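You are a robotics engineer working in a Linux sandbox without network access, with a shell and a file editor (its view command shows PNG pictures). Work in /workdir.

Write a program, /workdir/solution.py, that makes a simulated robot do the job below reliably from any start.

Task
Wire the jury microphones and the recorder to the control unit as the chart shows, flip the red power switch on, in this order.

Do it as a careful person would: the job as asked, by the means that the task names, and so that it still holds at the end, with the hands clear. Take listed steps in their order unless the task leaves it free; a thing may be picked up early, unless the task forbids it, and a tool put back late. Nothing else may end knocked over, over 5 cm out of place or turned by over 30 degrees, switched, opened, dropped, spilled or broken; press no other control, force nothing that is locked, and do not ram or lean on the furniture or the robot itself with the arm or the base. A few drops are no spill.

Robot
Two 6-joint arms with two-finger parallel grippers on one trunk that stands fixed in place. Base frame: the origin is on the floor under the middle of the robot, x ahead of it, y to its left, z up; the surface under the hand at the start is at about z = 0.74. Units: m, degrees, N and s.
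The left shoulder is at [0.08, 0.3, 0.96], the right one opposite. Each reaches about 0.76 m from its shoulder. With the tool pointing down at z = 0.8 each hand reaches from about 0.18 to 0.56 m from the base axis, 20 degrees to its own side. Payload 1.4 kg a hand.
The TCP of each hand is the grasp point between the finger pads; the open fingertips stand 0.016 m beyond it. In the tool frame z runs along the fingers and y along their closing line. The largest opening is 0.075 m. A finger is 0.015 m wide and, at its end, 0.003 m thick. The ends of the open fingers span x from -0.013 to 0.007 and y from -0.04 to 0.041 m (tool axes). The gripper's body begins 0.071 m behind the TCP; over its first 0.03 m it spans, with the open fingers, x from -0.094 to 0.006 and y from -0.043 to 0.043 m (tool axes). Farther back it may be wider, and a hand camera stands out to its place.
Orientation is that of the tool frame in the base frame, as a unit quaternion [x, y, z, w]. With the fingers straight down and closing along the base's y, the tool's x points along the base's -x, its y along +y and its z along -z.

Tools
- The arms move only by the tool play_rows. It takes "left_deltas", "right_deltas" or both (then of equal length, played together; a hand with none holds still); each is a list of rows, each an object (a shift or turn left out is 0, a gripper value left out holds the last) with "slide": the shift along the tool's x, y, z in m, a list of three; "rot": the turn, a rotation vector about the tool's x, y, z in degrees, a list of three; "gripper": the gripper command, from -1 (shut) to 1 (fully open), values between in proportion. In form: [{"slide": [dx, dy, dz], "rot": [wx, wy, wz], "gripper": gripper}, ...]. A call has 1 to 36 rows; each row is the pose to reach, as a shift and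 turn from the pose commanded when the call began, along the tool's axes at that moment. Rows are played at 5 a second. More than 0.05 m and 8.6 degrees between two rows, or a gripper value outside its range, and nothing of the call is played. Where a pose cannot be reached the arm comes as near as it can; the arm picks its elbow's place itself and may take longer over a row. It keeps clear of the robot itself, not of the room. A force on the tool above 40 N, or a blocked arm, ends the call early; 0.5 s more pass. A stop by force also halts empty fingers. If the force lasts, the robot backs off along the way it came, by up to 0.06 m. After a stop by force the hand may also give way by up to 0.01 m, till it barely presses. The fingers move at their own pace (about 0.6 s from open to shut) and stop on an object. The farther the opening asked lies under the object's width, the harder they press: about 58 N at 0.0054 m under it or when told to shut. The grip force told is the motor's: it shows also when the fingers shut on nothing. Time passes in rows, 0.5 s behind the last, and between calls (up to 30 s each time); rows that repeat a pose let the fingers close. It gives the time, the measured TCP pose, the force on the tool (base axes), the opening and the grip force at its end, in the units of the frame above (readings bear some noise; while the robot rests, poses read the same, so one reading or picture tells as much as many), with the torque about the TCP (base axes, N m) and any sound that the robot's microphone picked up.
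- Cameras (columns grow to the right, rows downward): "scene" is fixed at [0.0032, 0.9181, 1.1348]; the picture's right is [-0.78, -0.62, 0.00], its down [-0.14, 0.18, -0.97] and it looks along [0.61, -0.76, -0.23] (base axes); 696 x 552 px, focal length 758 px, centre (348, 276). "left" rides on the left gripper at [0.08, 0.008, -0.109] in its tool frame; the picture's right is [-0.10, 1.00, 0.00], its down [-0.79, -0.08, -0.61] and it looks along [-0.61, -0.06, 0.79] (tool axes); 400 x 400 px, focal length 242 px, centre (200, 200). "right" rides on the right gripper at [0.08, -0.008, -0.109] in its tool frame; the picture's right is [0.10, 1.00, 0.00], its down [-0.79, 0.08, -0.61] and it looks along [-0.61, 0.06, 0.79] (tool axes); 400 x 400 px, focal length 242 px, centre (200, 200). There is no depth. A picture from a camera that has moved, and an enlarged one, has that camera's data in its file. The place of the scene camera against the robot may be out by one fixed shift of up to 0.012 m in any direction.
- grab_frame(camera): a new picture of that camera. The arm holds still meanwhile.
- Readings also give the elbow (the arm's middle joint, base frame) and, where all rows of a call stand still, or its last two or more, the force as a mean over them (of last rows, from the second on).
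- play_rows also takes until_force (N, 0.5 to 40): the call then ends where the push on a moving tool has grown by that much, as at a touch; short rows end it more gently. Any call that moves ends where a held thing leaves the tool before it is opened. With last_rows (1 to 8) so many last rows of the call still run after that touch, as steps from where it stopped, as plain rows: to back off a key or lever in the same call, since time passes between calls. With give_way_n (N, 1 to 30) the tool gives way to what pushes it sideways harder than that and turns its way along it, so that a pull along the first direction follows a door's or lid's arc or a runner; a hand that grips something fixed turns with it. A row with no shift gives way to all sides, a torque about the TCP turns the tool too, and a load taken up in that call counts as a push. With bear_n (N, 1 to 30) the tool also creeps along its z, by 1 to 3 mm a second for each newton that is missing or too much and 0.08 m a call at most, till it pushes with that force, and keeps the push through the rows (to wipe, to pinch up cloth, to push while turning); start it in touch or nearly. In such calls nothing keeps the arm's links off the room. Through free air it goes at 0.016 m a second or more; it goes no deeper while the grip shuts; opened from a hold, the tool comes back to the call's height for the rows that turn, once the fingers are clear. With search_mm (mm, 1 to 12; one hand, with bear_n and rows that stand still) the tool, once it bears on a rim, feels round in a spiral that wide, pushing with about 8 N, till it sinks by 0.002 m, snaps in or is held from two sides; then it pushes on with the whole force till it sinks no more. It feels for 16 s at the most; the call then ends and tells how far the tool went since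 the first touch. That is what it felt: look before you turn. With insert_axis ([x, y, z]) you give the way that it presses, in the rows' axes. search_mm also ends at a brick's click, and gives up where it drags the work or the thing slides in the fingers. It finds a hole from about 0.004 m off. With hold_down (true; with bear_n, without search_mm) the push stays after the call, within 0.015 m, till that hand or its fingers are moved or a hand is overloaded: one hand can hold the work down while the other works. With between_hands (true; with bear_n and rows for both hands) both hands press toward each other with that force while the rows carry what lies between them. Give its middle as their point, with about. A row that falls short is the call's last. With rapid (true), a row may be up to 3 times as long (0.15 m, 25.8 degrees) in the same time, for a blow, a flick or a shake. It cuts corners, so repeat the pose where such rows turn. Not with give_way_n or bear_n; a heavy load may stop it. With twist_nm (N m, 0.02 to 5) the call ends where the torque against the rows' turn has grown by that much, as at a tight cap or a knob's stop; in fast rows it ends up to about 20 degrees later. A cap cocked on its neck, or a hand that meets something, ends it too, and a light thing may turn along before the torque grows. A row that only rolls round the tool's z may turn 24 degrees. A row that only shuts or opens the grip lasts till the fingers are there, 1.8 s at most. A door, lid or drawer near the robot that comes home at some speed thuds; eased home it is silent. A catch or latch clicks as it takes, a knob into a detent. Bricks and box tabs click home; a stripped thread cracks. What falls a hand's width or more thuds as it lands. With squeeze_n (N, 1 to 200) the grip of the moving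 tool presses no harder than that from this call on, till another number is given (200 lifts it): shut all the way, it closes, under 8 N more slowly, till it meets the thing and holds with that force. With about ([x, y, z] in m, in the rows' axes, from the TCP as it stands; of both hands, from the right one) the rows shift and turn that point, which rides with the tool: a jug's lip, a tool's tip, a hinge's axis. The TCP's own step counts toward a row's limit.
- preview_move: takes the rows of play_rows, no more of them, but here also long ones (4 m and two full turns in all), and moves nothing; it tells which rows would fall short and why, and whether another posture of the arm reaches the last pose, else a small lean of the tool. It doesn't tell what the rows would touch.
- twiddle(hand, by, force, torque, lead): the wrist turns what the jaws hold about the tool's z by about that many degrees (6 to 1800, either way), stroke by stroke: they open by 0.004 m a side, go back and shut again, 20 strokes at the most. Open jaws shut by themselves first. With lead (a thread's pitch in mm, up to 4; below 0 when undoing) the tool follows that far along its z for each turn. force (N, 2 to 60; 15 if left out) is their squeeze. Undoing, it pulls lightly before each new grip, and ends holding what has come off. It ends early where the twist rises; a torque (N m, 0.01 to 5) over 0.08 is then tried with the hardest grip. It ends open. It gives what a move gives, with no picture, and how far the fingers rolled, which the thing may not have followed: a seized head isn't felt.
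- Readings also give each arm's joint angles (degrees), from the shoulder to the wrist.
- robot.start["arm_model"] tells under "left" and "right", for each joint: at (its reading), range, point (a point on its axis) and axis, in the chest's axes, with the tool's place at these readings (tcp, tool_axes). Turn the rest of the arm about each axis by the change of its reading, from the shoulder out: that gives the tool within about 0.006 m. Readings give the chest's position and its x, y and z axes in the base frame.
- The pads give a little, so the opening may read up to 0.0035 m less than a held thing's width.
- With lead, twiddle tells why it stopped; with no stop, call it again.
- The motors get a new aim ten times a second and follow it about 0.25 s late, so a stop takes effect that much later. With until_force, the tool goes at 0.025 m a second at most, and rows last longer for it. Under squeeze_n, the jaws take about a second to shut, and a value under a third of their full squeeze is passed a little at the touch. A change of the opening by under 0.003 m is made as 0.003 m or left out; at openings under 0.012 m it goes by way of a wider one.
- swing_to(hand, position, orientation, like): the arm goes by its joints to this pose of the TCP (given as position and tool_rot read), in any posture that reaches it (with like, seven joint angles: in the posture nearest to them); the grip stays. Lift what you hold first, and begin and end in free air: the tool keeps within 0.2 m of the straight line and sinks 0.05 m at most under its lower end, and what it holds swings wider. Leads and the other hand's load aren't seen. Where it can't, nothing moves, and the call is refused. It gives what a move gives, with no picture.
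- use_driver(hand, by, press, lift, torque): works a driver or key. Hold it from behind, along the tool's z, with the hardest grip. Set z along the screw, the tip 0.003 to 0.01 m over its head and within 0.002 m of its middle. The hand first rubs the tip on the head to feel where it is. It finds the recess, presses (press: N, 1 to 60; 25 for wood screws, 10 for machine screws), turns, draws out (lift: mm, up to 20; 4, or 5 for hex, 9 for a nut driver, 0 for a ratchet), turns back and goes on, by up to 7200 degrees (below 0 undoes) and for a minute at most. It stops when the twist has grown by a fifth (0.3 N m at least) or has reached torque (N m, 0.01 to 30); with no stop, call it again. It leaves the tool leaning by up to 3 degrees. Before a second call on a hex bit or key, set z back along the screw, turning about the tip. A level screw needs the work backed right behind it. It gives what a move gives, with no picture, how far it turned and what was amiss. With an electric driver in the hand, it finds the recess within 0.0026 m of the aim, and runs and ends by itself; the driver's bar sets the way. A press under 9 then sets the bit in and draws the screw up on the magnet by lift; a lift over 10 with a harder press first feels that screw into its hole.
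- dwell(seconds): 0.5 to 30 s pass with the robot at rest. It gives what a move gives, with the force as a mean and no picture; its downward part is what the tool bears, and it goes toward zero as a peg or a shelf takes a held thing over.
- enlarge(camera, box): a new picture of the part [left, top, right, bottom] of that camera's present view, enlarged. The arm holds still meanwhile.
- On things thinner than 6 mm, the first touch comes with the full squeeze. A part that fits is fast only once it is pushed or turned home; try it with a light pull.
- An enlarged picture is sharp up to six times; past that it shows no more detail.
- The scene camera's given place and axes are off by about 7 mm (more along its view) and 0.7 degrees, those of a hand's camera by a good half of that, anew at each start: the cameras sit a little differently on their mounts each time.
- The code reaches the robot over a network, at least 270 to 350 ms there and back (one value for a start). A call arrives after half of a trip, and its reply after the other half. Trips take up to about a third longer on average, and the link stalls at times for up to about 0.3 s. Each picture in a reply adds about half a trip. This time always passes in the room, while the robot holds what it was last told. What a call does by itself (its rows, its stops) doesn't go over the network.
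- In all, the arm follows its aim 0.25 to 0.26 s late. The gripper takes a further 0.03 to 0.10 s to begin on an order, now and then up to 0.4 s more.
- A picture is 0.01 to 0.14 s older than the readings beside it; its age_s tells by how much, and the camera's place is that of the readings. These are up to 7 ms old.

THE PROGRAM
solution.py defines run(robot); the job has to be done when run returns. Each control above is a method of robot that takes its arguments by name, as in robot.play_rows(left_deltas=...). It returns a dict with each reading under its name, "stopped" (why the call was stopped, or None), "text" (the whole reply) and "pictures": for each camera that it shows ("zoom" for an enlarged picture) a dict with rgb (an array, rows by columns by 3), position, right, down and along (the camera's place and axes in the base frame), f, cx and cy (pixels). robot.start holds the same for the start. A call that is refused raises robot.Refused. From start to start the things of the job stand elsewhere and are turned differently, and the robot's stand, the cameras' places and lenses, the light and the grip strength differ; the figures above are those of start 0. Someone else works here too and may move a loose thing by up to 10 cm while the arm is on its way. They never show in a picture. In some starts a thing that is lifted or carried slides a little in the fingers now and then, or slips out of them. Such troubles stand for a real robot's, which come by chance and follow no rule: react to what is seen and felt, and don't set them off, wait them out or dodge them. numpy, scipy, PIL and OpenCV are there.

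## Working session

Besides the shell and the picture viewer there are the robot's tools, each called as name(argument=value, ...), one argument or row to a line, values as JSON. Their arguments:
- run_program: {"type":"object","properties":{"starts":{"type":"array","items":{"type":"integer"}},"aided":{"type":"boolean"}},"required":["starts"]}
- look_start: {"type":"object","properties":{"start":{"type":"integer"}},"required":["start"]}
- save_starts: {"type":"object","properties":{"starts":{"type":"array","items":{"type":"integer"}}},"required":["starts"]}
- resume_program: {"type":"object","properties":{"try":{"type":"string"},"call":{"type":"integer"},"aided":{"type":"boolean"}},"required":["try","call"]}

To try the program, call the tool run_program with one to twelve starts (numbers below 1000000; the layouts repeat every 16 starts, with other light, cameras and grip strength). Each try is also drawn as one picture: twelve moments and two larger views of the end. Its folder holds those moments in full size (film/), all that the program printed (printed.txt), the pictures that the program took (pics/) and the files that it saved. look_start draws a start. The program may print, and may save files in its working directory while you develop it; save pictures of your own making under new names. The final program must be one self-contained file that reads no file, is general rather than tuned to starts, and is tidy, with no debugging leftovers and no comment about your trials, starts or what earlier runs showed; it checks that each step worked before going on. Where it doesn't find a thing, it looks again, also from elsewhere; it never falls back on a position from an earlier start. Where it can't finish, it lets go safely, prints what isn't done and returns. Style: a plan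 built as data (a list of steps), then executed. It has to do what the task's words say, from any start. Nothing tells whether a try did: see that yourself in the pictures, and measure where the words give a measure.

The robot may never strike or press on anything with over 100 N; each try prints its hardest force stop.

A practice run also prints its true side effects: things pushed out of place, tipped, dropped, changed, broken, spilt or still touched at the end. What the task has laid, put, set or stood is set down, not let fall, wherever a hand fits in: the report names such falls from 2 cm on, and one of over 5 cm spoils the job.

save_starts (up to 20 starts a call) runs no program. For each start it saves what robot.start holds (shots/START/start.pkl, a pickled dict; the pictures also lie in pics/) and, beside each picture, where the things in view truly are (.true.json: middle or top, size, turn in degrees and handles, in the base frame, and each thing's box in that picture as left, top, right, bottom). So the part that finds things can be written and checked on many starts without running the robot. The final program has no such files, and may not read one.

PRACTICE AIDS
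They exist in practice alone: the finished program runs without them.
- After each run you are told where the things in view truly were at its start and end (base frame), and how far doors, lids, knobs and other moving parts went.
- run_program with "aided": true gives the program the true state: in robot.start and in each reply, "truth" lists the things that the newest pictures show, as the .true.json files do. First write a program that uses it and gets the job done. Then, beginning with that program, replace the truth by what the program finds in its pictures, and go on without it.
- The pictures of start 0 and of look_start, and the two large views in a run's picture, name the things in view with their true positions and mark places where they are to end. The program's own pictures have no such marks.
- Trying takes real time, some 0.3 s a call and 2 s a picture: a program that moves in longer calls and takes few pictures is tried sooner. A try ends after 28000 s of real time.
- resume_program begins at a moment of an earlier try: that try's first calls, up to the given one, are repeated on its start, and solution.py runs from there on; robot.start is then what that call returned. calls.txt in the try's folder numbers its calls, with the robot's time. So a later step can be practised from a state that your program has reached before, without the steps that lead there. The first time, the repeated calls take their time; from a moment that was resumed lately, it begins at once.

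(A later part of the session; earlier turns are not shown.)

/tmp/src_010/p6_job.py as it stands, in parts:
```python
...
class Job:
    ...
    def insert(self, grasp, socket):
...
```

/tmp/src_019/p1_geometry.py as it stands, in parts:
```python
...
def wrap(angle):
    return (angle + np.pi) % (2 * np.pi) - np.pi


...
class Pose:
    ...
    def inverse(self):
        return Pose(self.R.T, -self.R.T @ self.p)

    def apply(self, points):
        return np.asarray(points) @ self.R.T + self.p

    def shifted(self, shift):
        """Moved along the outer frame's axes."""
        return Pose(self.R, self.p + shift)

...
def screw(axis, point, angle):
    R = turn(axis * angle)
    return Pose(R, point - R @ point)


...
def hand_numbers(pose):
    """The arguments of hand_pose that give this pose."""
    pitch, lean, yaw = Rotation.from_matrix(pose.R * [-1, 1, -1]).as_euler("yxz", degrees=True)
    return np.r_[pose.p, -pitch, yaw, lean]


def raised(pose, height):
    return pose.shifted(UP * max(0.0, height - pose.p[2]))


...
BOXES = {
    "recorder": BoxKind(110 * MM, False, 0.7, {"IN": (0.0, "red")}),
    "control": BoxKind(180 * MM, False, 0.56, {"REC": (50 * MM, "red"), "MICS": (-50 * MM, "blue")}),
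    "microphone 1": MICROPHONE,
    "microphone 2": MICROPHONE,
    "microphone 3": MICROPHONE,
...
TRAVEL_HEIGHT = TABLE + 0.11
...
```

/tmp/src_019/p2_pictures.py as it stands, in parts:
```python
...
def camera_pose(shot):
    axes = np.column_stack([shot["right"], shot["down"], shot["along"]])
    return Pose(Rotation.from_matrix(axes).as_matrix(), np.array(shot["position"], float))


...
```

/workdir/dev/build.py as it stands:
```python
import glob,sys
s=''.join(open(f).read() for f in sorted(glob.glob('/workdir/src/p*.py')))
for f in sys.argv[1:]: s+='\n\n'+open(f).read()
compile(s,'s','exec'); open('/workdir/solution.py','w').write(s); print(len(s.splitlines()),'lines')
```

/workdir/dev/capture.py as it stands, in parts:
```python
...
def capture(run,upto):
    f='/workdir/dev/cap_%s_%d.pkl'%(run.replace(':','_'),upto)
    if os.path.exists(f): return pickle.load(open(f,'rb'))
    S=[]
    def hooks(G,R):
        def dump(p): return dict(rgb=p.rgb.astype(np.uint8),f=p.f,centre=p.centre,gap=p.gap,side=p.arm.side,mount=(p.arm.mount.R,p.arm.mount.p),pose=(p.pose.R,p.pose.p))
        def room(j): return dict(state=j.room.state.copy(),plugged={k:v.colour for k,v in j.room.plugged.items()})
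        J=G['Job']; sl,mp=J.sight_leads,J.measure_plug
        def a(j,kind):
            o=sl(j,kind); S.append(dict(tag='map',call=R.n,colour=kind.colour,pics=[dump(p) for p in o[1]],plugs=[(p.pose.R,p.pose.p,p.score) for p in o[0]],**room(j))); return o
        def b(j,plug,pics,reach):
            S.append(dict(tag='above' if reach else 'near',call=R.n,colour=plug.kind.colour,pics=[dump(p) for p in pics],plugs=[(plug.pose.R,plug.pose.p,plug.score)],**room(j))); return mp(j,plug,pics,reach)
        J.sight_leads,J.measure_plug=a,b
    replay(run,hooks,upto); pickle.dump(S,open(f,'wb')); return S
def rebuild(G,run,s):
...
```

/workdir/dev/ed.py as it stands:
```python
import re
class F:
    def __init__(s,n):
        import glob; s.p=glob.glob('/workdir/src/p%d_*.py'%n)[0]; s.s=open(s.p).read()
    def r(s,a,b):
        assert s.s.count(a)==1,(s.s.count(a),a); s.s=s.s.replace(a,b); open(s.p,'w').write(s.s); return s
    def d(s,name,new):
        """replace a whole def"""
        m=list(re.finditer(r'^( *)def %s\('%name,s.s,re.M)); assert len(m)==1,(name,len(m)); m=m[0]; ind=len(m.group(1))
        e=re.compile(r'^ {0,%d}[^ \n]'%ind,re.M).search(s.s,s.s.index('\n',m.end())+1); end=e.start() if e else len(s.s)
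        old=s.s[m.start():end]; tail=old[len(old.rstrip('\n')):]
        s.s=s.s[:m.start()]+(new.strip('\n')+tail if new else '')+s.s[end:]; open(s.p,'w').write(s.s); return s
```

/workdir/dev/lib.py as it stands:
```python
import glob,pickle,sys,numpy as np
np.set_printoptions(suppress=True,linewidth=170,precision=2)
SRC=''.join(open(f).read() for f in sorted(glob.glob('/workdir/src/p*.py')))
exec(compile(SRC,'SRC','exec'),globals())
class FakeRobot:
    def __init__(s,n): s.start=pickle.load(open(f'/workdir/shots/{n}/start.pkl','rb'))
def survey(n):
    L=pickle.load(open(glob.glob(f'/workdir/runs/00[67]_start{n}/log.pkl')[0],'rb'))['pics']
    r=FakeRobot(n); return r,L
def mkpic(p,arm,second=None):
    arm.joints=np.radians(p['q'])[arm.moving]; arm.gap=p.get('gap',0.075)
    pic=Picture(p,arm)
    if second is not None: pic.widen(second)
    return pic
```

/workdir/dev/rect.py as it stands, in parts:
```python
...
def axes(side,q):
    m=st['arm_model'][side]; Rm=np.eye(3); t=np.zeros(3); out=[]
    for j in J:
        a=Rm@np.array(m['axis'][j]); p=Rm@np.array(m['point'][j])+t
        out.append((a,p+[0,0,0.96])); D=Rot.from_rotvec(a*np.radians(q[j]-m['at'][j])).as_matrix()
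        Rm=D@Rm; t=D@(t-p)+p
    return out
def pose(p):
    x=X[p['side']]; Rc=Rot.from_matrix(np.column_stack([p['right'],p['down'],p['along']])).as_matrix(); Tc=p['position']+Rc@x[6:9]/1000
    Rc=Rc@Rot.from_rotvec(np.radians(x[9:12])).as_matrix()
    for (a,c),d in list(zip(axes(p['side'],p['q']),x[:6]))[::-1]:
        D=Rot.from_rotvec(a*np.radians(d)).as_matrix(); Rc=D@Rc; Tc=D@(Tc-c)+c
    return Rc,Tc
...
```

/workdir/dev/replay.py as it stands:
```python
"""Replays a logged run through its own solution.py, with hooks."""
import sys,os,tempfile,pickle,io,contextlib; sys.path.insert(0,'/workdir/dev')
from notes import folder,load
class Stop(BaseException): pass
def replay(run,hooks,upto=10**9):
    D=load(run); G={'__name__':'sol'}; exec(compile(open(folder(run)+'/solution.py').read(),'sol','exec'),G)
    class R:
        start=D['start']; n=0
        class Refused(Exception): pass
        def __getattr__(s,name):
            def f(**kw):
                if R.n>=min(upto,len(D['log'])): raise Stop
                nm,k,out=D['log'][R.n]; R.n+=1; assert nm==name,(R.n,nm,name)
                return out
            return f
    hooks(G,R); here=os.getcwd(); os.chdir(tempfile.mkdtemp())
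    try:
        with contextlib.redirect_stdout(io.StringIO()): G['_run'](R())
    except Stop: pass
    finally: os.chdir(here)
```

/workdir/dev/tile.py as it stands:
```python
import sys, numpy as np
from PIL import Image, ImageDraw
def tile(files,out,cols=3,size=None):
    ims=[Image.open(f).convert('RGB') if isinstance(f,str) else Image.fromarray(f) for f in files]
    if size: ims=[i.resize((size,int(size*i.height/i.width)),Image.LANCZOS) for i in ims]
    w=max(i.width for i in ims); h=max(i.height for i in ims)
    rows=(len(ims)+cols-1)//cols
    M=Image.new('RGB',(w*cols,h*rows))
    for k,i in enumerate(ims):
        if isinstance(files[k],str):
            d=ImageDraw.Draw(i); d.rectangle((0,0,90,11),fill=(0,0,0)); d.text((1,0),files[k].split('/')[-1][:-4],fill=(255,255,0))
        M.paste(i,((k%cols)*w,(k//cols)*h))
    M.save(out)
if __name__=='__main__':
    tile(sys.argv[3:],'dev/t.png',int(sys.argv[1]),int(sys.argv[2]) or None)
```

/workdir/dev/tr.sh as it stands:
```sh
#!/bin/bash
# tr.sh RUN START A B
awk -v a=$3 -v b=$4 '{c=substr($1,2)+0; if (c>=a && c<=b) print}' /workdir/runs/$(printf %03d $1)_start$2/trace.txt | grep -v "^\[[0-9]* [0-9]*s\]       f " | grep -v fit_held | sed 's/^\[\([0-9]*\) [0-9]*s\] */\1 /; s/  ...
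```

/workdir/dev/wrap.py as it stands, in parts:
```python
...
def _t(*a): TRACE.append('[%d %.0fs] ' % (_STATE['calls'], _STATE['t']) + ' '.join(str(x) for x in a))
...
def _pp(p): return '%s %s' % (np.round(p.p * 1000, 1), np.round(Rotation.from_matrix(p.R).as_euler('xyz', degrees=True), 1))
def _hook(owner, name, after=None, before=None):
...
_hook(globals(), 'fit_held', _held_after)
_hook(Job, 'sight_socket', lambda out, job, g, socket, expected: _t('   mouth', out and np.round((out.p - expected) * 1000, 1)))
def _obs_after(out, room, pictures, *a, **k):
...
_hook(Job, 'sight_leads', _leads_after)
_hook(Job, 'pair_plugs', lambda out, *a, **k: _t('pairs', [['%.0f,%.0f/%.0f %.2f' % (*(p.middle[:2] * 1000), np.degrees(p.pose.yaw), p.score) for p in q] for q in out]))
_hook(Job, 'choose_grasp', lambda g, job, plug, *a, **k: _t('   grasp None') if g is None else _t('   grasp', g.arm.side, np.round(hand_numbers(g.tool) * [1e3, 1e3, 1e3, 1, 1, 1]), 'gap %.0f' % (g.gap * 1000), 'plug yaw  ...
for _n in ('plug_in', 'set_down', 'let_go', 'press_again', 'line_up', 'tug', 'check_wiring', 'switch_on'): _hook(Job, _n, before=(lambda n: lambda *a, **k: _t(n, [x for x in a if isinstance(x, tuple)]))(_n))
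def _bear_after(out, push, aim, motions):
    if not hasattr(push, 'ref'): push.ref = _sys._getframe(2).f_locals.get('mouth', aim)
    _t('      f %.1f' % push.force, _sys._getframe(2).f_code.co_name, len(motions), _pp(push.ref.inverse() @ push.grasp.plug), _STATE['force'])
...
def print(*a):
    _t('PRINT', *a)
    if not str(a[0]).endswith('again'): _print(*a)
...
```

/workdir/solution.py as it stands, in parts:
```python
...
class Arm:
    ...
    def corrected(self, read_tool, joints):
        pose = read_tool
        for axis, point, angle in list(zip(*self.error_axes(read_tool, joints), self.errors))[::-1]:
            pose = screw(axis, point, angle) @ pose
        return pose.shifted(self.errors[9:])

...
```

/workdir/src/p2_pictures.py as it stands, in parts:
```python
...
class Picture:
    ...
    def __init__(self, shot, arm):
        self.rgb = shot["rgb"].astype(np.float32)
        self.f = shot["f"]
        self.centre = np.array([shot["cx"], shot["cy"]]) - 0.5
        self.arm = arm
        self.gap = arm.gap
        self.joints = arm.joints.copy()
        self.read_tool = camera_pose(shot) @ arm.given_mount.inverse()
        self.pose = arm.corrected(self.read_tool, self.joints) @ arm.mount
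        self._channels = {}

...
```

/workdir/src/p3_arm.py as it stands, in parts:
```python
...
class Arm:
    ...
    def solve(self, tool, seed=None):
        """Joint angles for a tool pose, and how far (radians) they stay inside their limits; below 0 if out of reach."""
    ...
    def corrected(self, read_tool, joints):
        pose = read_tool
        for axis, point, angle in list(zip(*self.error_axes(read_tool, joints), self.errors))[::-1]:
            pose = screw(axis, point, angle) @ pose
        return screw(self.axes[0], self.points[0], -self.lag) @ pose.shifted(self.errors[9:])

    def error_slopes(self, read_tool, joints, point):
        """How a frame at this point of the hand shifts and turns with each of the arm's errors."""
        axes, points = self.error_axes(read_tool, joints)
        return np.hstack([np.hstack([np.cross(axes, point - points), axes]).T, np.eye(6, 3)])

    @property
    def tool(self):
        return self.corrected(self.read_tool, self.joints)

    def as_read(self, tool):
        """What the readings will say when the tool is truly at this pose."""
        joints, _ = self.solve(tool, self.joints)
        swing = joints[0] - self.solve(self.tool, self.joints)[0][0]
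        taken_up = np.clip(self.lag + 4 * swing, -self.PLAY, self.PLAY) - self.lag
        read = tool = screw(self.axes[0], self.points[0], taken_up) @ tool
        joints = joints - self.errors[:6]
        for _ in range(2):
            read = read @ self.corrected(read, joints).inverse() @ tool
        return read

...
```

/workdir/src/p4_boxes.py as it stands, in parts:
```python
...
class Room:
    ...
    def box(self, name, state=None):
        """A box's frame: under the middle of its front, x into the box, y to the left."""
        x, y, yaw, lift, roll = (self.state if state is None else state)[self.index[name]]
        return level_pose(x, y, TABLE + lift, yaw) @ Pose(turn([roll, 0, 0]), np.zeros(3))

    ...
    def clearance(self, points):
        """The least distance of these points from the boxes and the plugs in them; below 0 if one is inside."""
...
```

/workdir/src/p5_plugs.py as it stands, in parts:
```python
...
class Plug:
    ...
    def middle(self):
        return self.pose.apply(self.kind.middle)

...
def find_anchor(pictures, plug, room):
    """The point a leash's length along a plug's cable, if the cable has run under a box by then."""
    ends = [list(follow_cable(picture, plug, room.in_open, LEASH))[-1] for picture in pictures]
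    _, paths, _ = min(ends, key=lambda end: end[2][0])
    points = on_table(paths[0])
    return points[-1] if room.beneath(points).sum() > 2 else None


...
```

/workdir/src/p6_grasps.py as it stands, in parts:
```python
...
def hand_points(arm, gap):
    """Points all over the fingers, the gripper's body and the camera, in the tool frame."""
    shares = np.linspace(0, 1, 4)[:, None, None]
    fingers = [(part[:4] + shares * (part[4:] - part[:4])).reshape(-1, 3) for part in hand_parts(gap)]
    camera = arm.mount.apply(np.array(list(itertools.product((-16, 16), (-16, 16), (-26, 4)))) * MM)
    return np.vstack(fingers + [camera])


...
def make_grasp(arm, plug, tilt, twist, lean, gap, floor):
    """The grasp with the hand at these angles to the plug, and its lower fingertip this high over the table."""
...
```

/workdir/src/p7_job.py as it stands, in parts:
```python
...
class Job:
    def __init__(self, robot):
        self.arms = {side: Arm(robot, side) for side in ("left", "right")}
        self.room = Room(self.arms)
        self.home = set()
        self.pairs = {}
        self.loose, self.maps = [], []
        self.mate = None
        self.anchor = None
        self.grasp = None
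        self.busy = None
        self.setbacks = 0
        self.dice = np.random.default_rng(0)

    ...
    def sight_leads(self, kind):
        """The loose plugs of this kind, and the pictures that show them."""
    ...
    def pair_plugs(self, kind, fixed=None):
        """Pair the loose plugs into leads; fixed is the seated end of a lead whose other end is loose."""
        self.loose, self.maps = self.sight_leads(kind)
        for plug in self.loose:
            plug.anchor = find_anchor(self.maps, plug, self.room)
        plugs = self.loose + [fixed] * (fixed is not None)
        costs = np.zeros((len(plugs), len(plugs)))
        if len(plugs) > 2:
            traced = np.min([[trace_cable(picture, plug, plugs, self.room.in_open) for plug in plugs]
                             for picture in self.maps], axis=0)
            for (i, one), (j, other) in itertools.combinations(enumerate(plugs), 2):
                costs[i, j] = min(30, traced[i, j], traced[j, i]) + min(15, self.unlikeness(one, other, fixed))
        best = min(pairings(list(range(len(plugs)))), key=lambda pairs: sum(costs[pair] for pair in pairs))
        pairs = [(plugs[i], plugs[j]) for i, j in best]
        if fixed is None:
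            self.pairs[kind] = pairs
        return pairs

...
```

```bash
cd /workdir && export OMP_NUM_THREADS=1 OPENBLAS_NUM_THREADS=1 && cat > /tmp/e.py <<'EOF'
import sys; sys.path.insert(0,'/workdir/dev')
from ed import F
F(2).r("self.read_tool = camera_pose(shot) @ arm.given_mount.inverse()","self.read_tool = arm.swung(camera_pose(shot) @ arm.given_mount.inverse(), -arm.lag)")
f=F(3)
f.r("        return screw(self.axes[0], self.points[0], -self.lag) @ pose.shifted(self.errors[9:])","        return pose.shifted(self.errors[9:])")
f.r('''    @property
    def tool(self):
        return self.corrected(self.read_tool, self.joints)
''','''    def swung(self, pose, angle):
        return screw(self.axes[0], self.points[0], angle) @ pose

    @property
    def tool(self):
        return self.corrected(self.swung(self.read_tool, -self.lag), self.joints)
''')
f.d('as_read','''
    def as_read(self, tool):
        """What the readings will say when the tool is truly at this pose."""
        joints, _ = self.solve(tool, self.joints)
        swing = joints[0] - self.solve(self.tool, self.joints)[0][0]
        read = tool
        for _ in range(2):
            read = read @ self.corrected(read, joints - self.errors[:6]).inverse() @ tool
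        return self.swung(read, np.clip(self.lag + 4 * swing, -self.PLAY, self.PLAY))
''')
f=F(7)
f.r("        self.loose, self.maps = [], []\n","        self.maps = []\n")
f.r('''        self.loose, self.maps = self.sight_leads(kind)
        for plug in self.loose:
            plug.anchor = find_anchor(self.maps, plug, self.room)
        plugs = self.loose + [fixed] * (fixed is not None)
''','''        plugs, self.maps = self.sight_leads(kind)
        for plug in plugs:
            plug.anchor = find_anchor(self.maps, plug, self.room)
        plugs += [fixed] * (fixed is not None)
''')
s=open('/workdir/dev/wrap.py').read()
s=s.replace("lambda out, job, g, socket, expected: _t('   mouth'","lambda out, job, g, socket, expected, **k: _t('   mouth'")
s=s.replace("['%.0f,%.0f/%.0f %.2f' % (*(p.middle[:2] * 1000), np.degrees(p.pose.yaw), p.score) for p in q]","['%.0f,%.0f/%.0f %.2f%s' % (*(p.middle[:2] * 1000), np.degrees(p.pose.yaw), p.score, '' if p.anchor is None else ' ANCHOR %.0f,%.0f' % tuple(p.anchor[:2] * 1000)) for p in q]")
s=s.replace("def _bear_after(","_hook(Job, 'lay', before=lambda job, g, place: _t('   lay', _pp(place)))\ndef _bear_after(")
open('/workdir/dev/wrap.py','w').write(s)
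EOF
python /tmp/e.py && python dev/build.py dev/wrap.py && cat > dev/a.py <<'EOF'
import sys; sys.path.insert(0,'/workdir/dev')
from lib import *
import capture, time
G=globals()
for run,upto in (('18:17',350),('18:20',260),('18:29',290),('18:32',400),('20:19',200),('20:28',200)):
    for s in capture.capture(run,upto):
        if s['tag']!='map': continue
        job,pics,plugs=capture.rebuild(G,run,s)
        t=time.time()
        print(run,s['call'],s['colour'],[(tuple(np.round(p.middle[:2]*1000).astype(int).tolist()),None if a is None else tuple(np.round(a[:2]*1000).astype(int).tolist())) for p in plugs for a in [find_anchor(pics,p,job.room)]],'%.1fs'%(time.time()-t))
EOF
python dev/a.py
```

```text
2113 lines
18:17 37 red [((344, 109), None), ((396, 96), None)] 0.3s
18:17 91 red [((348, 277), None)] 0.2s
18:17 140 blue [((395, -104), None), ((446, -85), None), ((343, -40), None), ((290, -27), None), ((399, 216), None), ((447, 206), None)] 1.0s
18:17 190 blue [((374, -160), None), ((341, -41), None), ((399, 216), None), ((289, -28), None), ((448, 207), None)] 0.9s
18:17 238 blue [((341, -41), None), ((289, -27), None), ((399, 216), None), ((447, 207), None)] 0.8s
18:17 286 blue [((289, -26), None), ((399, 216), None), ((447, 207), None)] 0.6s
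18:17 335 blue [((400, 216), None), ((448, 207), None)] 0.4s
18:20 37 red [((385, 172), None), ((331, 170), None)] 0.3s
18:20 87 red [((333, 188), None)] 0.2s
18:20 136 blue [((380, 10), None), ((423, 44), None), ((501, 178), None), ((470, -90), None), ((449, 187), None), ((415, -92), None)] 1.1s
18:20 191 blue [((440, -108), None), ((404, -110), None), ((450, 189), None), ((502, 180), None), ((398, -150), None)] 1.0s
18:20 257 blue [((500, 177), None), ((447, 185), None), ((423, -105), None)] 1.9s
18:29 37 red [((320, 197), None), ((374, 198), None)] 0.3s
18:29 85 red [((320, 193), None)] 0.2s
18:29 131 blue [((487, 117), None), ((434, 124), None), ((395, -117), None), ((425, -30), None), ((481, -41), None), ((447, -106), None)] 1.1s
18:29 181 blue [((488, 118), None), ((434, 124), None), ((382, -146), None), ((459, -121), None), ((412, -111), None)] 1.0s
18:29 232 blue [((435, 126), None), ((458, -120), None), ((413, -112), None), ((488, 119), None)] 0.8s
18:29 280 blue [((435, 126), None), ((488, 119), None), ((490, -68), None)] 0.7s
18:32 37 red [((368, 210), None), ((422, 208), None)] 0.3s
18:32 87 red [((368, 231), None)] 0.2s
18:32 156 blue [((417, 10), None), ((466, 31), None), ((362, -136), None), ((415, -124), None), ((439, 286), None), ((489, 267), None)] 1.1s
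18:32 219 blue [((466, 29), None), ((413, 8), None), ((439, -105), None), ((439, 284), None), ((488, 265), None)] 2.8s
18:32 269 blue [((465, 30), None), ((416, 9), None), ((439, 286), None), ((489, 267), None)] 0.8s
18:32 316 blue [((421, 9), None), ((439, 286), None), ((489, 269), None)] 0.6s
18:32 365 blue [((439, 286), None), ((489, 266), None)] 0.4s
18:32 390 blue [((447, 215), None), ((505, 247), None)] 0.4s
20:19 37 red [((333, 121), None), ((387, 127), None)] 0.3s
20:19 81 red [((333, 111), None)] 0.2s
20:19 126 blue [((496, -77), (554, 81)), ((447, -56), None), ((440, -179), None), ((387, -194), None), ((494, -267), None), ((440, -271), None)] 1.2s
20:19 173 blue [((438, -181), None), ((497, -76), (562, 80)), ((383, -194), None), ((448, -55), None), ((439, -308), None)] 1.0s
20:28 37 red [((400, 184), None), ((348, 196), None)] 0.3s
20:28 111 red [((345, 150), None)] 0.2s
20:28 159 blue [((374, -30), None), ((428, -39), None), ((491, 84), None), ((438, 86), None), ((499, -98), (563, -256)), ((451, -122), None)] 1.0s
20:28 181 blue [((428, -38), None), ((374, -29), None), ((439, 88), None), ((492, 87), None), ((444, -122), None), ((453, -108), None)] 1.1s
20:28 194 blue [((428, -38), None), ((374, -30), None), ((438, 88), None), ((492, 86), None), ((445, -122), None), ((453, -108), None)] 1.1s
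```

run_program(
  starts=[35,44],
)

```text
start 35: the program ran to its end; ended at 1076 s after 656 calls; force stops 0; side effects: none; picture: runs/023_start35/film.png
truly, at the start (base frame, m): blue lead middle [0.521, 0.045, 0.743]; blue plug middle [0.448, -0.056, 0.747], turned 157.0 degrees; blue plug middle [0.497, -0.078, 0.747], turned 157.0 degrees; blue lead middle [0.475, -0.39, 0.743]; blue plug middle [0.439, -0.27, 0.747], turned 4.0 degrees; blue plug middle [0.493, -0.266, 0.747], turned 4.0 degrees; blue lead middle [0.443, -0.304, 0.744]; blue plug middle [0.386, -0.193, 0.747], turned 15.0 degrees; blue plug middle [0.438, -0.178, 0.747], turned 16.0 degrees; red lead middle [0.349, 0.245, 0.743]; red plug middle [0.335, 0.112, 0.747], turned -174.0 degrees; red plug middle [0.389, 0.117, 0.747], turned -174.0 degrees; red power switch middle [0.571, 0.067, 0.808], slid to 0.0 (shut 0.0, open 0.014); middle jury microphone middle [0.656, -0.295, 0.863], turned -91.0 degrees; recorder middle [0.6, 0.228, 0.769], turned -90.0 degrees; right jury microphone middle [0.655, -0.439, 0.863], turned -90.0 degrees
truly, at the end (base frame, m): blue lead middle [0.526, 0.005, 0.748]; blue plug middle [0.532, -0.096, 0.765], turned -89.0 degrees; blue plug middle [0.531, 0.006, 0.768], turned -88.0 degrees; blue lead middle [0.412, -0.344, 0.753]; blue plug middle [0.532, -0.326, 0.766], turned -92.0 degrees; blue plug middle [0.53, -0.404, 0.766], turned -92.0 degrees; blue lead middle [0.418, -0.241, 0.754]; blue plug middle [0.532, -0.16, 0.766], turned -88.0 degrees; blue plug middle [0.532, -0.263, 0.766], turned -89.0 degrees; red lead middle [0.412, 0.168, 0.753]; red plug middle [0.54, 0.107, 0.767], turned -90.0 degrees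; red plug middle [0.54, 0.227, 0.766], turned -90.0 degrees; red power switch middle [0.581, 0.05, 0.808], slid to 0.014 (shut 0.0, open 0.014); right jury microphone middle [0.656, -0.439, 0.863], turned -91.0 degrees; middle jury microphone middle [0.657, -0.295, 0.863], turned -90.0 degrees; recorder middle [0.605, 0.227, 0.769], turned -90.0 degrees
truly, parts that move: red power switch slides from 0 (shut) to 14 (open) mm: 0 at the start, 0 to 14 on the way, 14 at the end

start 44: the program ran to its end; ended at 1425 s after 743 calls; force stops 0; side effects: none; picture: runs/023_start44/film.png
truly, at the start (base frame, m): blue lead middle [0.467, 0.222, 0.743]; blue plug middle [0.438, 0.101, 0.747], turned 179.0 degrees; blue plug middle [0.492, 0.1, 0.747], turned 179.0 degrees; blue lead middle [0.39, -0.148, 0.743]; blue plug middle [0.38, -0.023, 0.747], turned -8.0 degrees; blue plug middle [0.433, -0.03, 0.747], turned -8.0 degrees; blue lead middle [0.537, -0.209, 0.743]; blue plug middle [0.456, -0.113, 0.747], turned 28.0 degrees; blue plug middle [0.504, -0.088, 0.747], turned 28.0 degrees; red lead middle [0.393, 0.321, 0.743]; red plug middle [0.342, 0.197, 0.747], turned 169.0 degrees; red plug middle [0.395, 0.187, 0.747], turned 169.0 degrees; red power switch middle [0.561, 0.162, 0.807], slid to 0.0 (shut 0.0, open 0.014); recorder middle [0.589, 0.336, 0.769], turned -75.0 degrees; right jury microphone middle [0.651, -0.362, 0.863], turned -91.0 degrees; middle jury microphone middle [0.657, -0.195, 0.864], turned -90.0 degrees
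truly, at the end (base frame, m): blue lead middle [0.467, 0.222, 0.743]; blue plug middle [0.438, 0.101, 0.747], turned 179.0 degrees; blue plug middle [0.492, 0.1, 0.747], turned 179.0 degrees; blue lead middle [0.385, -0.147, 0.743]; blue plug middle [0.38, -0.023, 0.747], turned -8.0 degrees; blue plug middle [0.431, -0.03, 0.747], turned -15.0 degrees; blue lead middle [0.514, -0.27, 0.745]; blue plug middle [0.374, -0.292, 0.747], turned 46.0 degrees; blue plug middle [0.532, -0.225, 0.767], turned -92.0 degrees; red lead middle [0.399, 0.269, 0.752]; red plug middle [0.523, 0.207, 0.766], turned -92.0 degrees; red plug middle [0.531, 0.332, 0.766], turned -80.0 degrees; red power switch middle [0.561, 0.162, 0.807], slid to 0.0 (shut 0.0, open 0.014); right jury microphone middle [0.651, -0.362, 0.863], turned -91.0 degrees; recorder middle [0.597, 0.344, 0.769], turned -80.0 degrees; middle jury microphone middle [0.658, -0.193, 0.864], turned -90.0 degrees
truly, parts that move: red power switch slides from 0 (shut) to 14 (open) mm: 0 at the start, 0 to 0 on the way, 0 at the end
Could not join microphone 2 OUT to microphone 3 IN: too many tries
Not done: join microphone 2 OUT to microphone 3 IN; join microphone 1 OUT to microphone 2 IN; join control MICS to microphone 1 IN; check the wiring; flip the power switch on
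```

```bash
cd /workdir && python dev/sum.py 23 && dev/tr.sh 23 44 100 420 170 | grep -v "observe\| held \|measure_plug" | head -120
```

```text
== 35 1071s | rrIN@37 L12.3 | clREC@84 ? L12.2 | m3IN@136 R12.1 | m2OUT@184 R13.3 | m2IN@231 R12.4 | m1OUT@276 ? R12.1 | m1IN@325 <set_down@333> | m1IN@349 ? ? R5.9!NO ? R6.0!NO ? R5.9!NO ? R5.6!NO ? R6.1!NO {plug doesn't go in@484} | clMICS@504 ? ? L5.5!NO L13.9 | m1IN@589 ? R12.2 knob:False knob:True
== 44 1421s | rrIN@37 ? L15.4 | clREC@87 L13.9 | m3IN@135 <tug@135> {plug had to be drawn into open@145} | m3IN@159 <set_down@168> | m3IN@188 <tug@188> {plug had to be drawn into open@198} | m3IN@212 <tug@212> {plug had to be drawn into open@222} | m3IN@236 <set_down@245> | m3IN@266 <set_down@275> | m3IN@295 <set_down@304> | m3IN@324 <set_down@333> | m3IN@353 <set_down@362> | m3IN@382 <set_down@391> | m3IN@411 <set_down@420> | m3IN@440 <set_down@449> | m3IN@469 <set_down@478> | m3IN@498 <set_down@507> | m3IN@527 <set_down@536> | m3IN@555 <tug@555> {plug had to be drawn into open@566} | m2OUT@580 <tug@580> {plug had to be drawn into open@593} | m2OUT@610 <set_down@619> | m2OUT@638 ? R14.1 | m3IN@725 <set_down@734> {too many tries@742} {join microphone 2 OUT to microphone 3 IN@742}
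102 mouth [-0.3 -1.6 -0. ]
104 mouth [-1.2 0.2 0.4]
121 !! ['heard: snap']
121 PUSHED red left f 13.9 click [7.4 1.6 2.9] [ 0.5 -1.7 0.4]
135 pairs [['438,86/-91 1.00', '492,84/-93 1.00'], ['431,-38/79 0.97', '377,-30/79 0.91'], ['503,-98/116 0.96 ANCHOR 573,-251', '454,-122/118 0.91']]
135 plug_in [('microphone 3', 'IN')]
135 grasp None
135 tug []
137 grips [0.4 0.6 0.8 1. 1.2 1.4 1.6 1.8 2. 2.2 2.4 2.6 2.8 3. 3.2 3.4]
137 pull [ 464. -154. 757. 8. -63. 0.] [-60. -45. 0.]
145 PRINT microphone 2 OUT to microphone 3 IN: the plug had to be drawn into the open; trying again
145 let_go []
159 pairs [['439,89/-91 1.00', '493,87/-92 0.99'], ['433,-42/73 0.98', '380,-33/79 0.94'], ['505,-102/110 0.95 ANCHOR 569,-264', '390,-187/145 0.72']]
159 plug_in [('microphone 3', 'IN')]
159 grasp right [ 384. -183. 759. 15. -35. 0.] gap 31 plug yaw 145 
162 grasp right [ 376. -178. 761. 30. -35. -9.] gap 31 plug yaw 145 
168 set_down [('microphone 3', 'IN')]
168 lay [ 370.4 -177.5 747. ] [ 0. 0. 90.]
188 pairs [['439,89/-91 0.99', '493,87/-93 0.99'], ['433,-44/73 0.97', '381,-35/79 0.92'], ['505,-104/116 0.95 ANCHOR 581,-258', '381,-196/134 0.84']]
188 plug_in [('microphone 3', 'IN')]
188 grasp None
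188 tug []
191 grips [10.2 8.3 0.8 1. 1.2 1.4 1.6 1.8 2. 2.2 2.4 2.6 2.8 3. 3.2 3.4]
191 pull [ 411. -233. 757. 8. -39. 0.] [ -8. -49. 0.]
198 PRINT microphone 2 OUT to microphone 3 IN: the plug had to be drawn into the open; trying again
198 let_go []
212 pairs [['439,89/-92 1.00', '493,87/-92 0.99'], ['433,-43/74 0.97', '381,-34/79 0.93'], ['505,-103/116 0.95 ANCHOR 575,-260', '363,-238/153 0.80']]
212 plug_in [('microphone 3', 'IN')]
212 tug []
215 grips [2.1 0.6 0.8 1. 1.2 1.4 1.6 1.8 2. 2.2 2.4 2.6 2.8 3. 3.2 3.4]
215 pull [ 401. -258. 757. 8. -15. 0.] [ 29. -41. 0.]
222 PRINT microphone 2 OUT to microphone 3 IN: the plug had to be drawn into the open; trying again
222 let_go []
236 pairs [['493,87/-92 0.99', '440,89/-93 0.99'], ['434,-43/74 0.96', '381,-34/79 0.91'], ['505,-103/113 0.89 ANCHOR 565,-267', '356,-271/161 0.75']]
236 plug_in [('microphone 3', 'IN')]
236 grasp right [ 345. -267. 759. 30. -19. 0.] gap 27 plug yaw 161 
239 grasp right [ 344. -268. 759. 30. -18. 0.] gap 31 plug yaw 162 
245 set_down [('microphone 3', 'IN')]
245 lay [ 370.2 -266.9 747. ] [ 0. 0. 90.]
266 pairs [['492,87/-93 0.99', '439,89/-92 0.99'], ['434,-44/74 0.96', '381,-35/79 0.92'], ['506,-104/116 0.96 ANCHOR 570,-263', '363,-264/140 0.80']]
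266 plug_in [('microphone 3', 'IN')]
266 grasp right [ 354. -256. 759. 30. -40. 0.] gap 31 plug yaw 140 
269 grasp right [ 351. -258. 762. 30. -41. 0.] gap 24 plug yaw 139 
275 set_down [('microphone 3', 'IN')]
275 lay [ 379.6 -275.2 747. ] [ 0. 0. 90.]
295 pairs [['493,87/-93 1.00', '440,89/-93 0.99'], ['434,-43/74 0.96', '381,-34/79 0.93'], ['505,-103/116 0.96 ANCHOR 583,-255', '365,-264/136 0.81']]
295 plug_in [('microphone 3', 'IN')]
295 grasp right [ 356. -256. 759. 30. -44. 0.] gap 24 plug yaw 136 
298 grasp right [ 354. -257. 759. 30. -45. 0.] gap 24 plug yaw 135 
304 set_down [('microphone 3', 'IN')]
304 lay [ 381.2 -274.4 747. ] [ 0. 0. 90.]
324 pairs [['439,88/-92 0.99', '492,86/-93 0.99'], ['434,-43/74 0.98', '381,-34/79 0.94'], ['505,-103/116 0.95 ANCHOR 581,-256', '361,-268/143 0.81']]
324 plug_in [('microphone 3', 'IN')]
324 grasp right [ 350. -263. 761. 30. -37. 9.] gap 31 plug yaw 143 
327 grasp right [ 353. -265. 759. 15. -37. 0.] gap 27 plug yaw 143 
333 set_down [('microphone 3', 'IN')]
333 lay [ 376. -279.5 747. ] [ 0. 0. 90.]
353 pairs [['493,86/-92 0.99', '439,88/-92 0.99'], ['434,-43/74 0.96', '381,-34/79 0.92'], ['506,-103/111 0.94 ANCHOR 572,-265', '363,-273/139 0.81']]
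353 plug_in [('microphone 3', 'IN')]
353 grasp right [ 352. -267. 761. 30. -41. 9.] gap 31 plug yaw 139 
356 grasp right [ 357. -267. 761. 15. -41. -9.] gap 31 plug yaw 139 
362 set_down [('microphone 3', 'IN')]
362 lay [ 378. -263. 747.] [ 0. 0. 90.]
382 pairs [['493,87/-93 0.99', '439,89/-92 0.99'], ['433,-43/74 0.97', '381,-34/79 0.93'], ['505,-103/110 0.93 ANCHOR 589,-256', '364,-264/137 0.82']]
382 plug_in [('microphone 3', 'IN')]
382 grasp right [ 355. -256. 759. 30. -43. 0.] gap 31 plug yaw 137 
385 grasp right [ 353. -257. 759. 30. -44. 0.] gap 24 plug yaw 136 
391 set_down [('microphone 3', 'IN')]
391 lay [ 381.4 -274.6 747. ] [ 0. 0. 90.]
411 pairs [['493,87/-93 0.99', '440,89/-93 0.99'], ['434,-43/74 0.97', '381,-33/79 0.93'], ['506,-102/117 0.92 ANCHOR 583,-253', '362,-266/140 0.80']]
411 plug_in [('microphone 3', 'IN')]
411 grasp right [ 353. -259. 759. 30. -40. 0.] gap 31 plug yaw 140 
414 grasp right [ 351. -261. 759. 30. -40. 0.] gap 27 plug yaw 140 
420 set_down [('microphone 3', 'IN')]
420 lay [ 379.3 -277.8 747. ] [ 0. 0. 90.]
```

```bash
cd /workdir && python dev/notes.py 23:44 2 700 map 130-270 && python -c "
import cv2; im=cv2.imread('dev/t.png'); print(im.shape)"
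```

```text
(2100, 1400, 3)
```

View /workdir/dev/t.png

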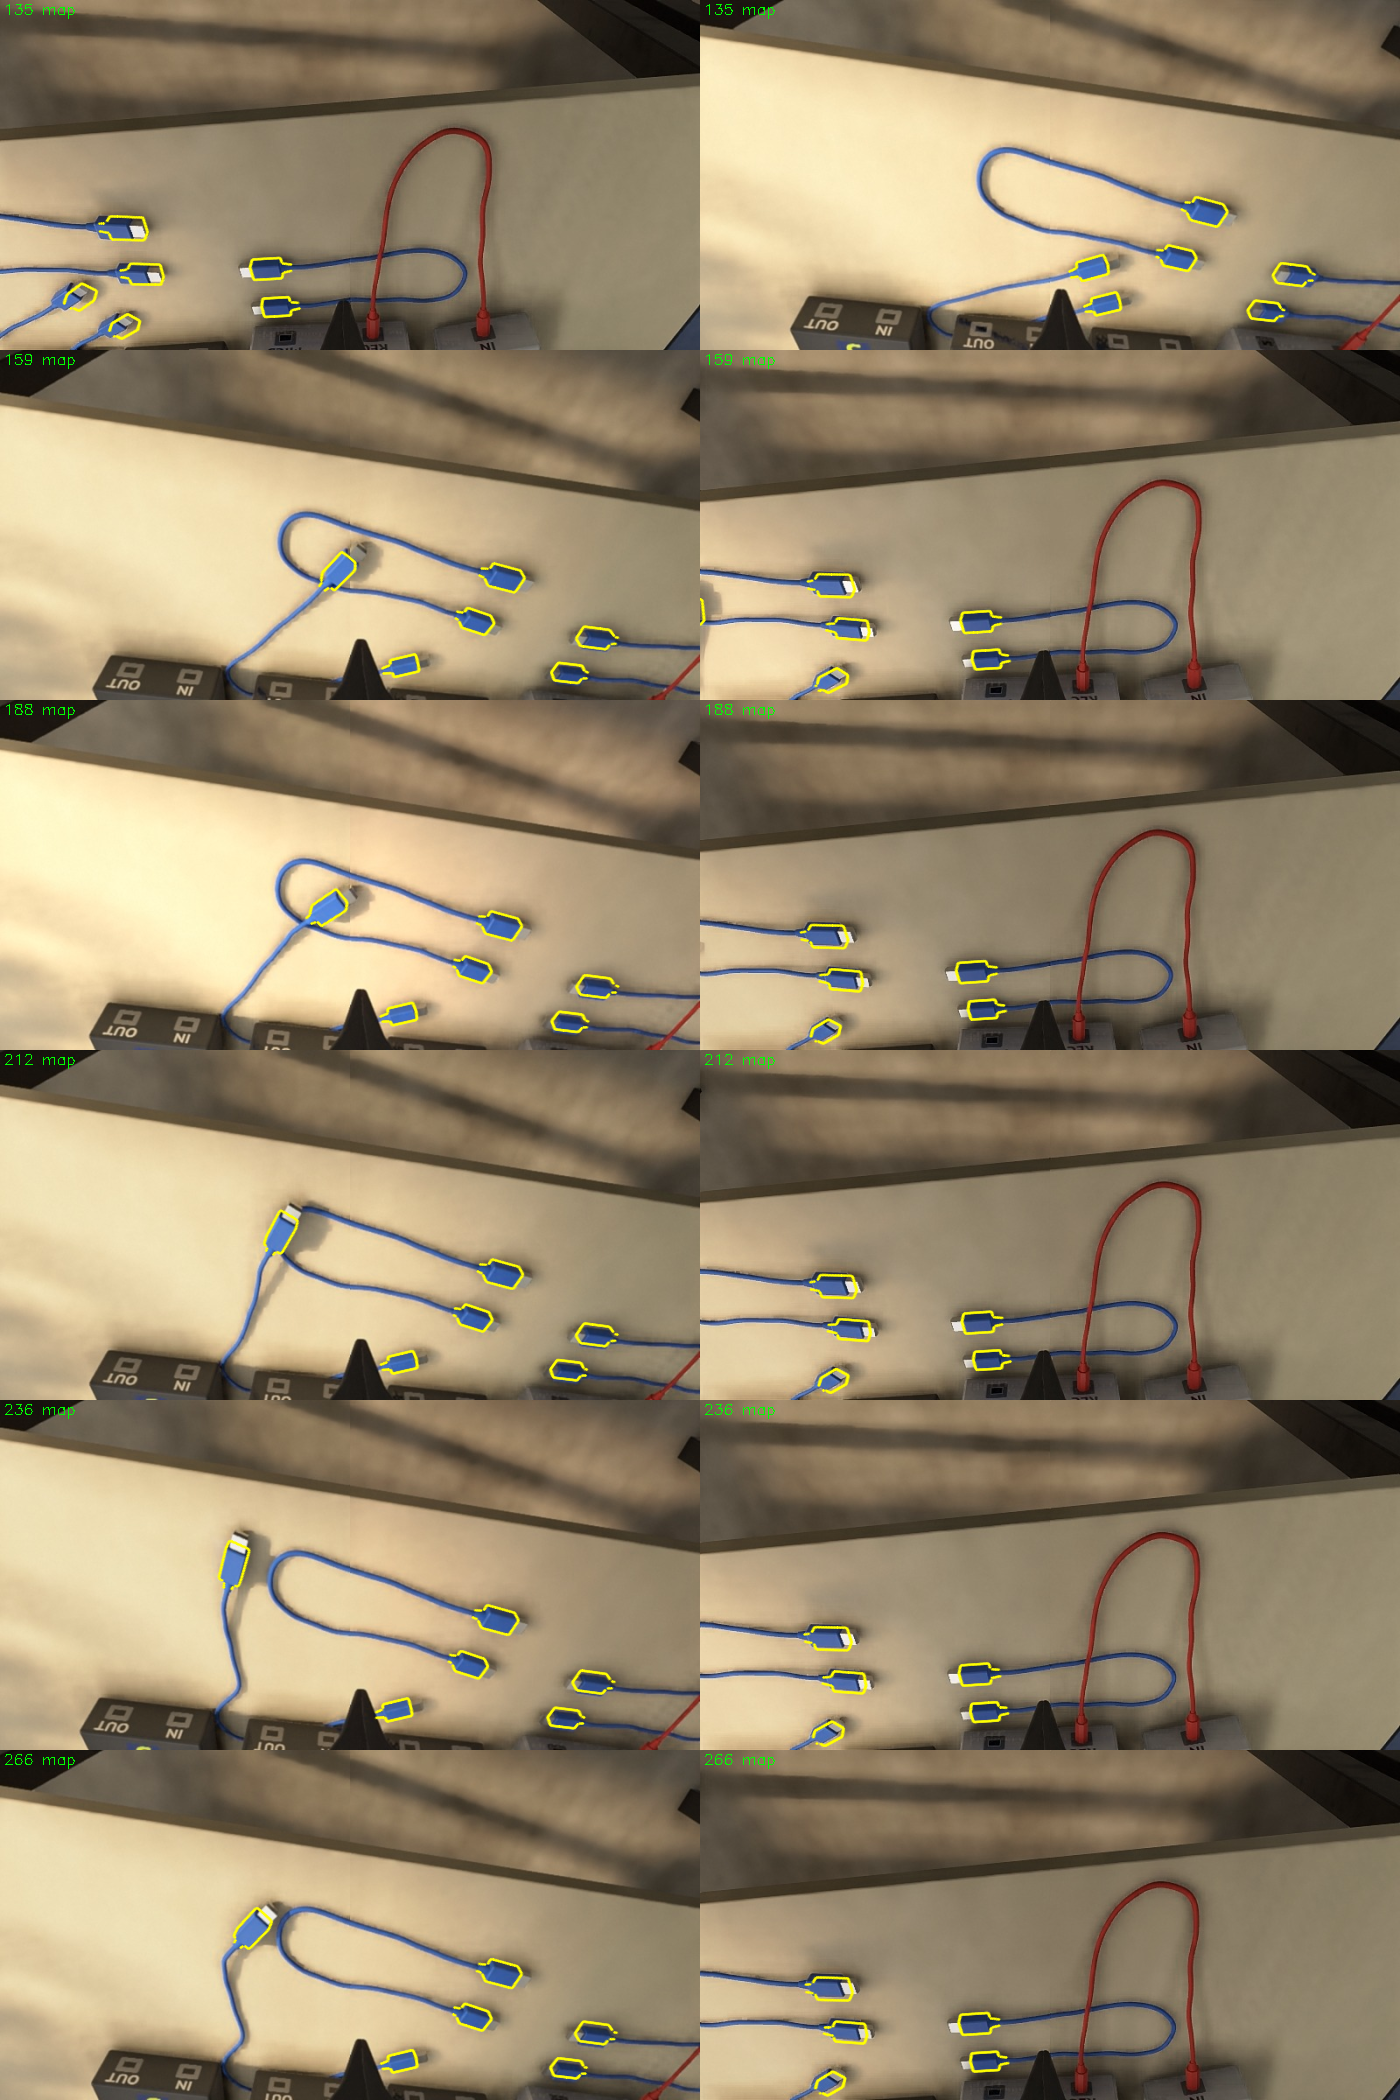

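```bash
cd /workdir && export OMP_NUM_THREADS=1 OPENBLAS_NUM_THREADS=1 && python - <<'EOF'
import re
s=open('dev/capture.py').read()
s=s.replace("def b(j,plug,pics,reach):","def b(j,plug,pic,reach):\n            pics=pic if isinstance(pic,list) else [pic]").replace("return mp(j,plug,pics,reach)","return mp(j,plug,pic,reach)")
open('dev/capture.py','w').write(s)
EOF
cat > dev/a.py <<'EOF'
import sys; sys.path.insert(0,'/workdir/dev')
from lib import *
import capture, time
G=globals()
run='23:44'
S=capture.capture(run,170)
s=[s for s in S if s['tag']=='map' and s['call']==135][0]
job,pics,plugs=capture.rebuild(G,run,s)
print({n:np.round(job.room.box(n).p*1000) for n in BOXES})
for side,arm in job.arms.items(): print(side,np.degrees(arm.limits).round(),np.degrees(arm.errors[:9]).round(1))
for plug in plugs:
    if not 100<np.degrees(plug.pose.yaw)<130: continue
    print(plug.middle*1000,np.degrees(plug.pose.yaw))
    for side,arm in job.arms.items():
      for tilt in (30,22,15,0):
        row=[]
        for twist in (0,-10,-20,-30,180):
            g=make_grasp(arm,plug,tilt,twist,0,0.031,0.0015)
            seed=arm.home.copy(); seed[-1]=np.radians(np.clip(hand_numbers(g.tool)[4],-100,100))
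            q,m=arm.solve(g.tool,seed+arm.errors[:6]); q2,m2=arm.solve(raised(g.tool,TRAVEL_HEIGHT),seed+arm.errors[:6])
            row.append('%4d: m%5.1f/%5.1f c%5.1f'%(twist,np.degrees(m),np.degrees(m2),1000*job.room.clearance(g.tool.apply(hand_points(arm,g.gap)))))
        print(side,tilt,' | '.join(row))
        if side=='right': 
            g=make_grasp(arm,plug,tilt,0,0,0.031,0.0015); seed=arm.home.copy(); seed[-1]=np.radians(100); print('     q',np.degrees(arm.solve(g.tool,seed)[0]).round())
EOF
python dev/a.py
```

```text
{'recorder': array([548., 316., 739.]), 'control': array([532., 141., 739.]), 'microphone 1': array([545., -51., 740.]), 'microphone 2': array([ 539., -210.,  742.]), 'microphone 3': array([ 530., -376.,  740.])}
left [[-148.  173.]
 [ -88.  118.]
 [   2.  175.]
 [ -88.   88.]
 [   2.  178.]
 [-118.  118.]] [ 0.8  0.1 -0.5 -2.2 -3.   1.3  0.3  0.2 -0.2]
right [[-148.  173.]
 [ -88.  118.]
 [   2.  175.]
 [ -88.   88.]
 [   2.  178.]
 [-118.  118.]] [-1.2  0.   0.5  3.1  1.7  1.4 -0.  -0.3  0.1]
[502.6 -97.5 744.4] 116.39961855809959
left 30    0: m-57.3/-57.3 c -4.9 |  -10: m-57.3/-57.3 c -5.0 |  -20: m-57.3/-57.3 c 10.7 |  -30: m-57.3/-57.3 c  2.6 |  180: m 49.3/ 38.1 c 10.9
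left 22    0: m-57.3/-57.3 c -3.8 |  -10: m-57.3/-57.3 c  2.8 |  -20: m-57.3/-57.3 c 10.0 |  -30: m-57.3/-57.3 c 11.5 |  180: m-57.3/-57.3 c  6.4
left 15    0: m-57.3/-57.3 c -1.6 |  -10: m-57.3/-57.3 c -1.6 |  -20: m-57.3/-57.3 c  4.7 |  -30: m-57.3/-57.3 c  8.8 |  180: m-57.3/-57.3 c  3.3
left 0    0: m-57.3/-57.3 c  3.2 |  -10: m-57.3/-57.3 c  2.3 |  -20: m-57.3/-57.3 c  2.5 |  -30: m-57.3/-57.3 c  1.3 |  180: m-57.3/-57.3 c -1.2
right 30    0: m-57.3/-57.3 c -1.7 |  -10: m-57.3/-57.3 c -0.2 |  -20: m-57.3/-57.3 c -0.2 |  -30: m 52.9/ 38.3 c  2.6 |  180: m 22.4/ 12.5 c 10.9
     q [ 15.  42. 100.  43.  60. 124.]
right 22    0: m-57.3/-57.3 c -3.8 |  -10: m-57.3/-57.3 c  2.8 |  -20: m-57.3/-57.3 c 10.0 |  -30: m 47.7/ 32.2 c 11.5 |  180: m 26.0/ 14.9 c  6.4
     q [ 18.  40. 104.  38.  68. 124.]
right 15    0: m-57.3/-57.3 c -1.6 |  -10: m-57.3/-57.3 c -1.6 |  -20: m-57.3/-57.3 c  4.7 |  -30: m 41.9/ 26.2 c  8.8 |  180: m 28.9/ 16.0 c  3.3
     q [ 21.  38. 106.  35.  74. 124.]
right 0    0: m-57.3/-57.3 c  3.2 |  -10: m-57.3/-57.3 c  2.3 |  -20: m-57.3/-57.3 c  2.5 |  -30: m 26.6/  9.5 c  1.3 |  180: m 31.8/ 15.9 c -1.2
     q [ 27.  38. 108.  34.  90. 124.]
[ 454.1 -121.7  743.7] 118.44053884213831
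left 30    0: m-57.3/-57.3 c  6.5 |  -10: m-57.3/-57.3 c 25.4 |  -20: m-57.3/-57.3 c 30.7 |  -30: m-57.3/-57.3 c 37.7 |  180: m 56.2/ 47.9 c 52.5
left 22    0: m-57.3/-57.3 c 22.0 |  -10: m-57.3/-57.3 c 29.4 |  -20: m-57.3/-57.3 c 32.5 |  -30: m-57.3/-57.3 c 38.0 |  180: m 38.9/-57.3 c 43.2
left 15    0: m-57.3/-57.3 c 33.9 |  -10: m-57.3/-57.3 c 34.8 |  -20: m-57.3/-57.3 c 34.6 |  -30: m-57.3/-57.3 c 38.5 |  180: m-57.3/-57.3 c 33.9
left 0    0: m-57.3/-57.3 c 41.3 |  -10: m-57.3/-57.3 c 39.7 |  -20: m-57.3/-57.3 c 41.2 |  -30: m-57.3/-57.3 c 40.2 |  180: m-57.3/-57.3 c 10.0
right 30    0: m-57.3/-57.3 c -0.2 |  -10: m-57.3/-57.3 c 12.0 |  -20: m-57.3/-57.3 c 30.7 |  -30: m 49.3/ 44.0 c 37.7 |  180: m 24.0/ 24.0 c 52.5
     q [ 14.  35. 113.  39.  61. 124.]
right 22    0: m-57.3/-57.3 c 16.5 |  -10: m-57.3/-57.3 c 25.2 |  -20: m-57.3/-57.3 c 32.5 |  -30: m 51.6/ 39.6 c 38.0 |  180: m 28.0/ 27.5 c 43.2
     q [ 17.  32. 117.  34.  68. 124.]
right 15    0: m-57.3/-57.3 c 30.5 |  -10: m-57.3/-57.3 c 34.8 |  -20: m-57.3/-57.3 c 34.6 |  -30: m 51.6/ 35.4 c 38.5 |  180: m 31.1/ 28.1 c 33.9
     q [ 20.  31. 120.  31.  75. 124.]
right 0    0: m-57.3/-57.3 c 41.3 |  -10: m-57.3/-57.3 c 39.7 |  -20: m-57.3/-57.3 c 41.2 |  -30: m 40.5/ 24.8 c 40.2 |  180: m 37.4/ 27.3 c 10.0
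     q [ 27.  30. 123.  27.  90. 124.]
```

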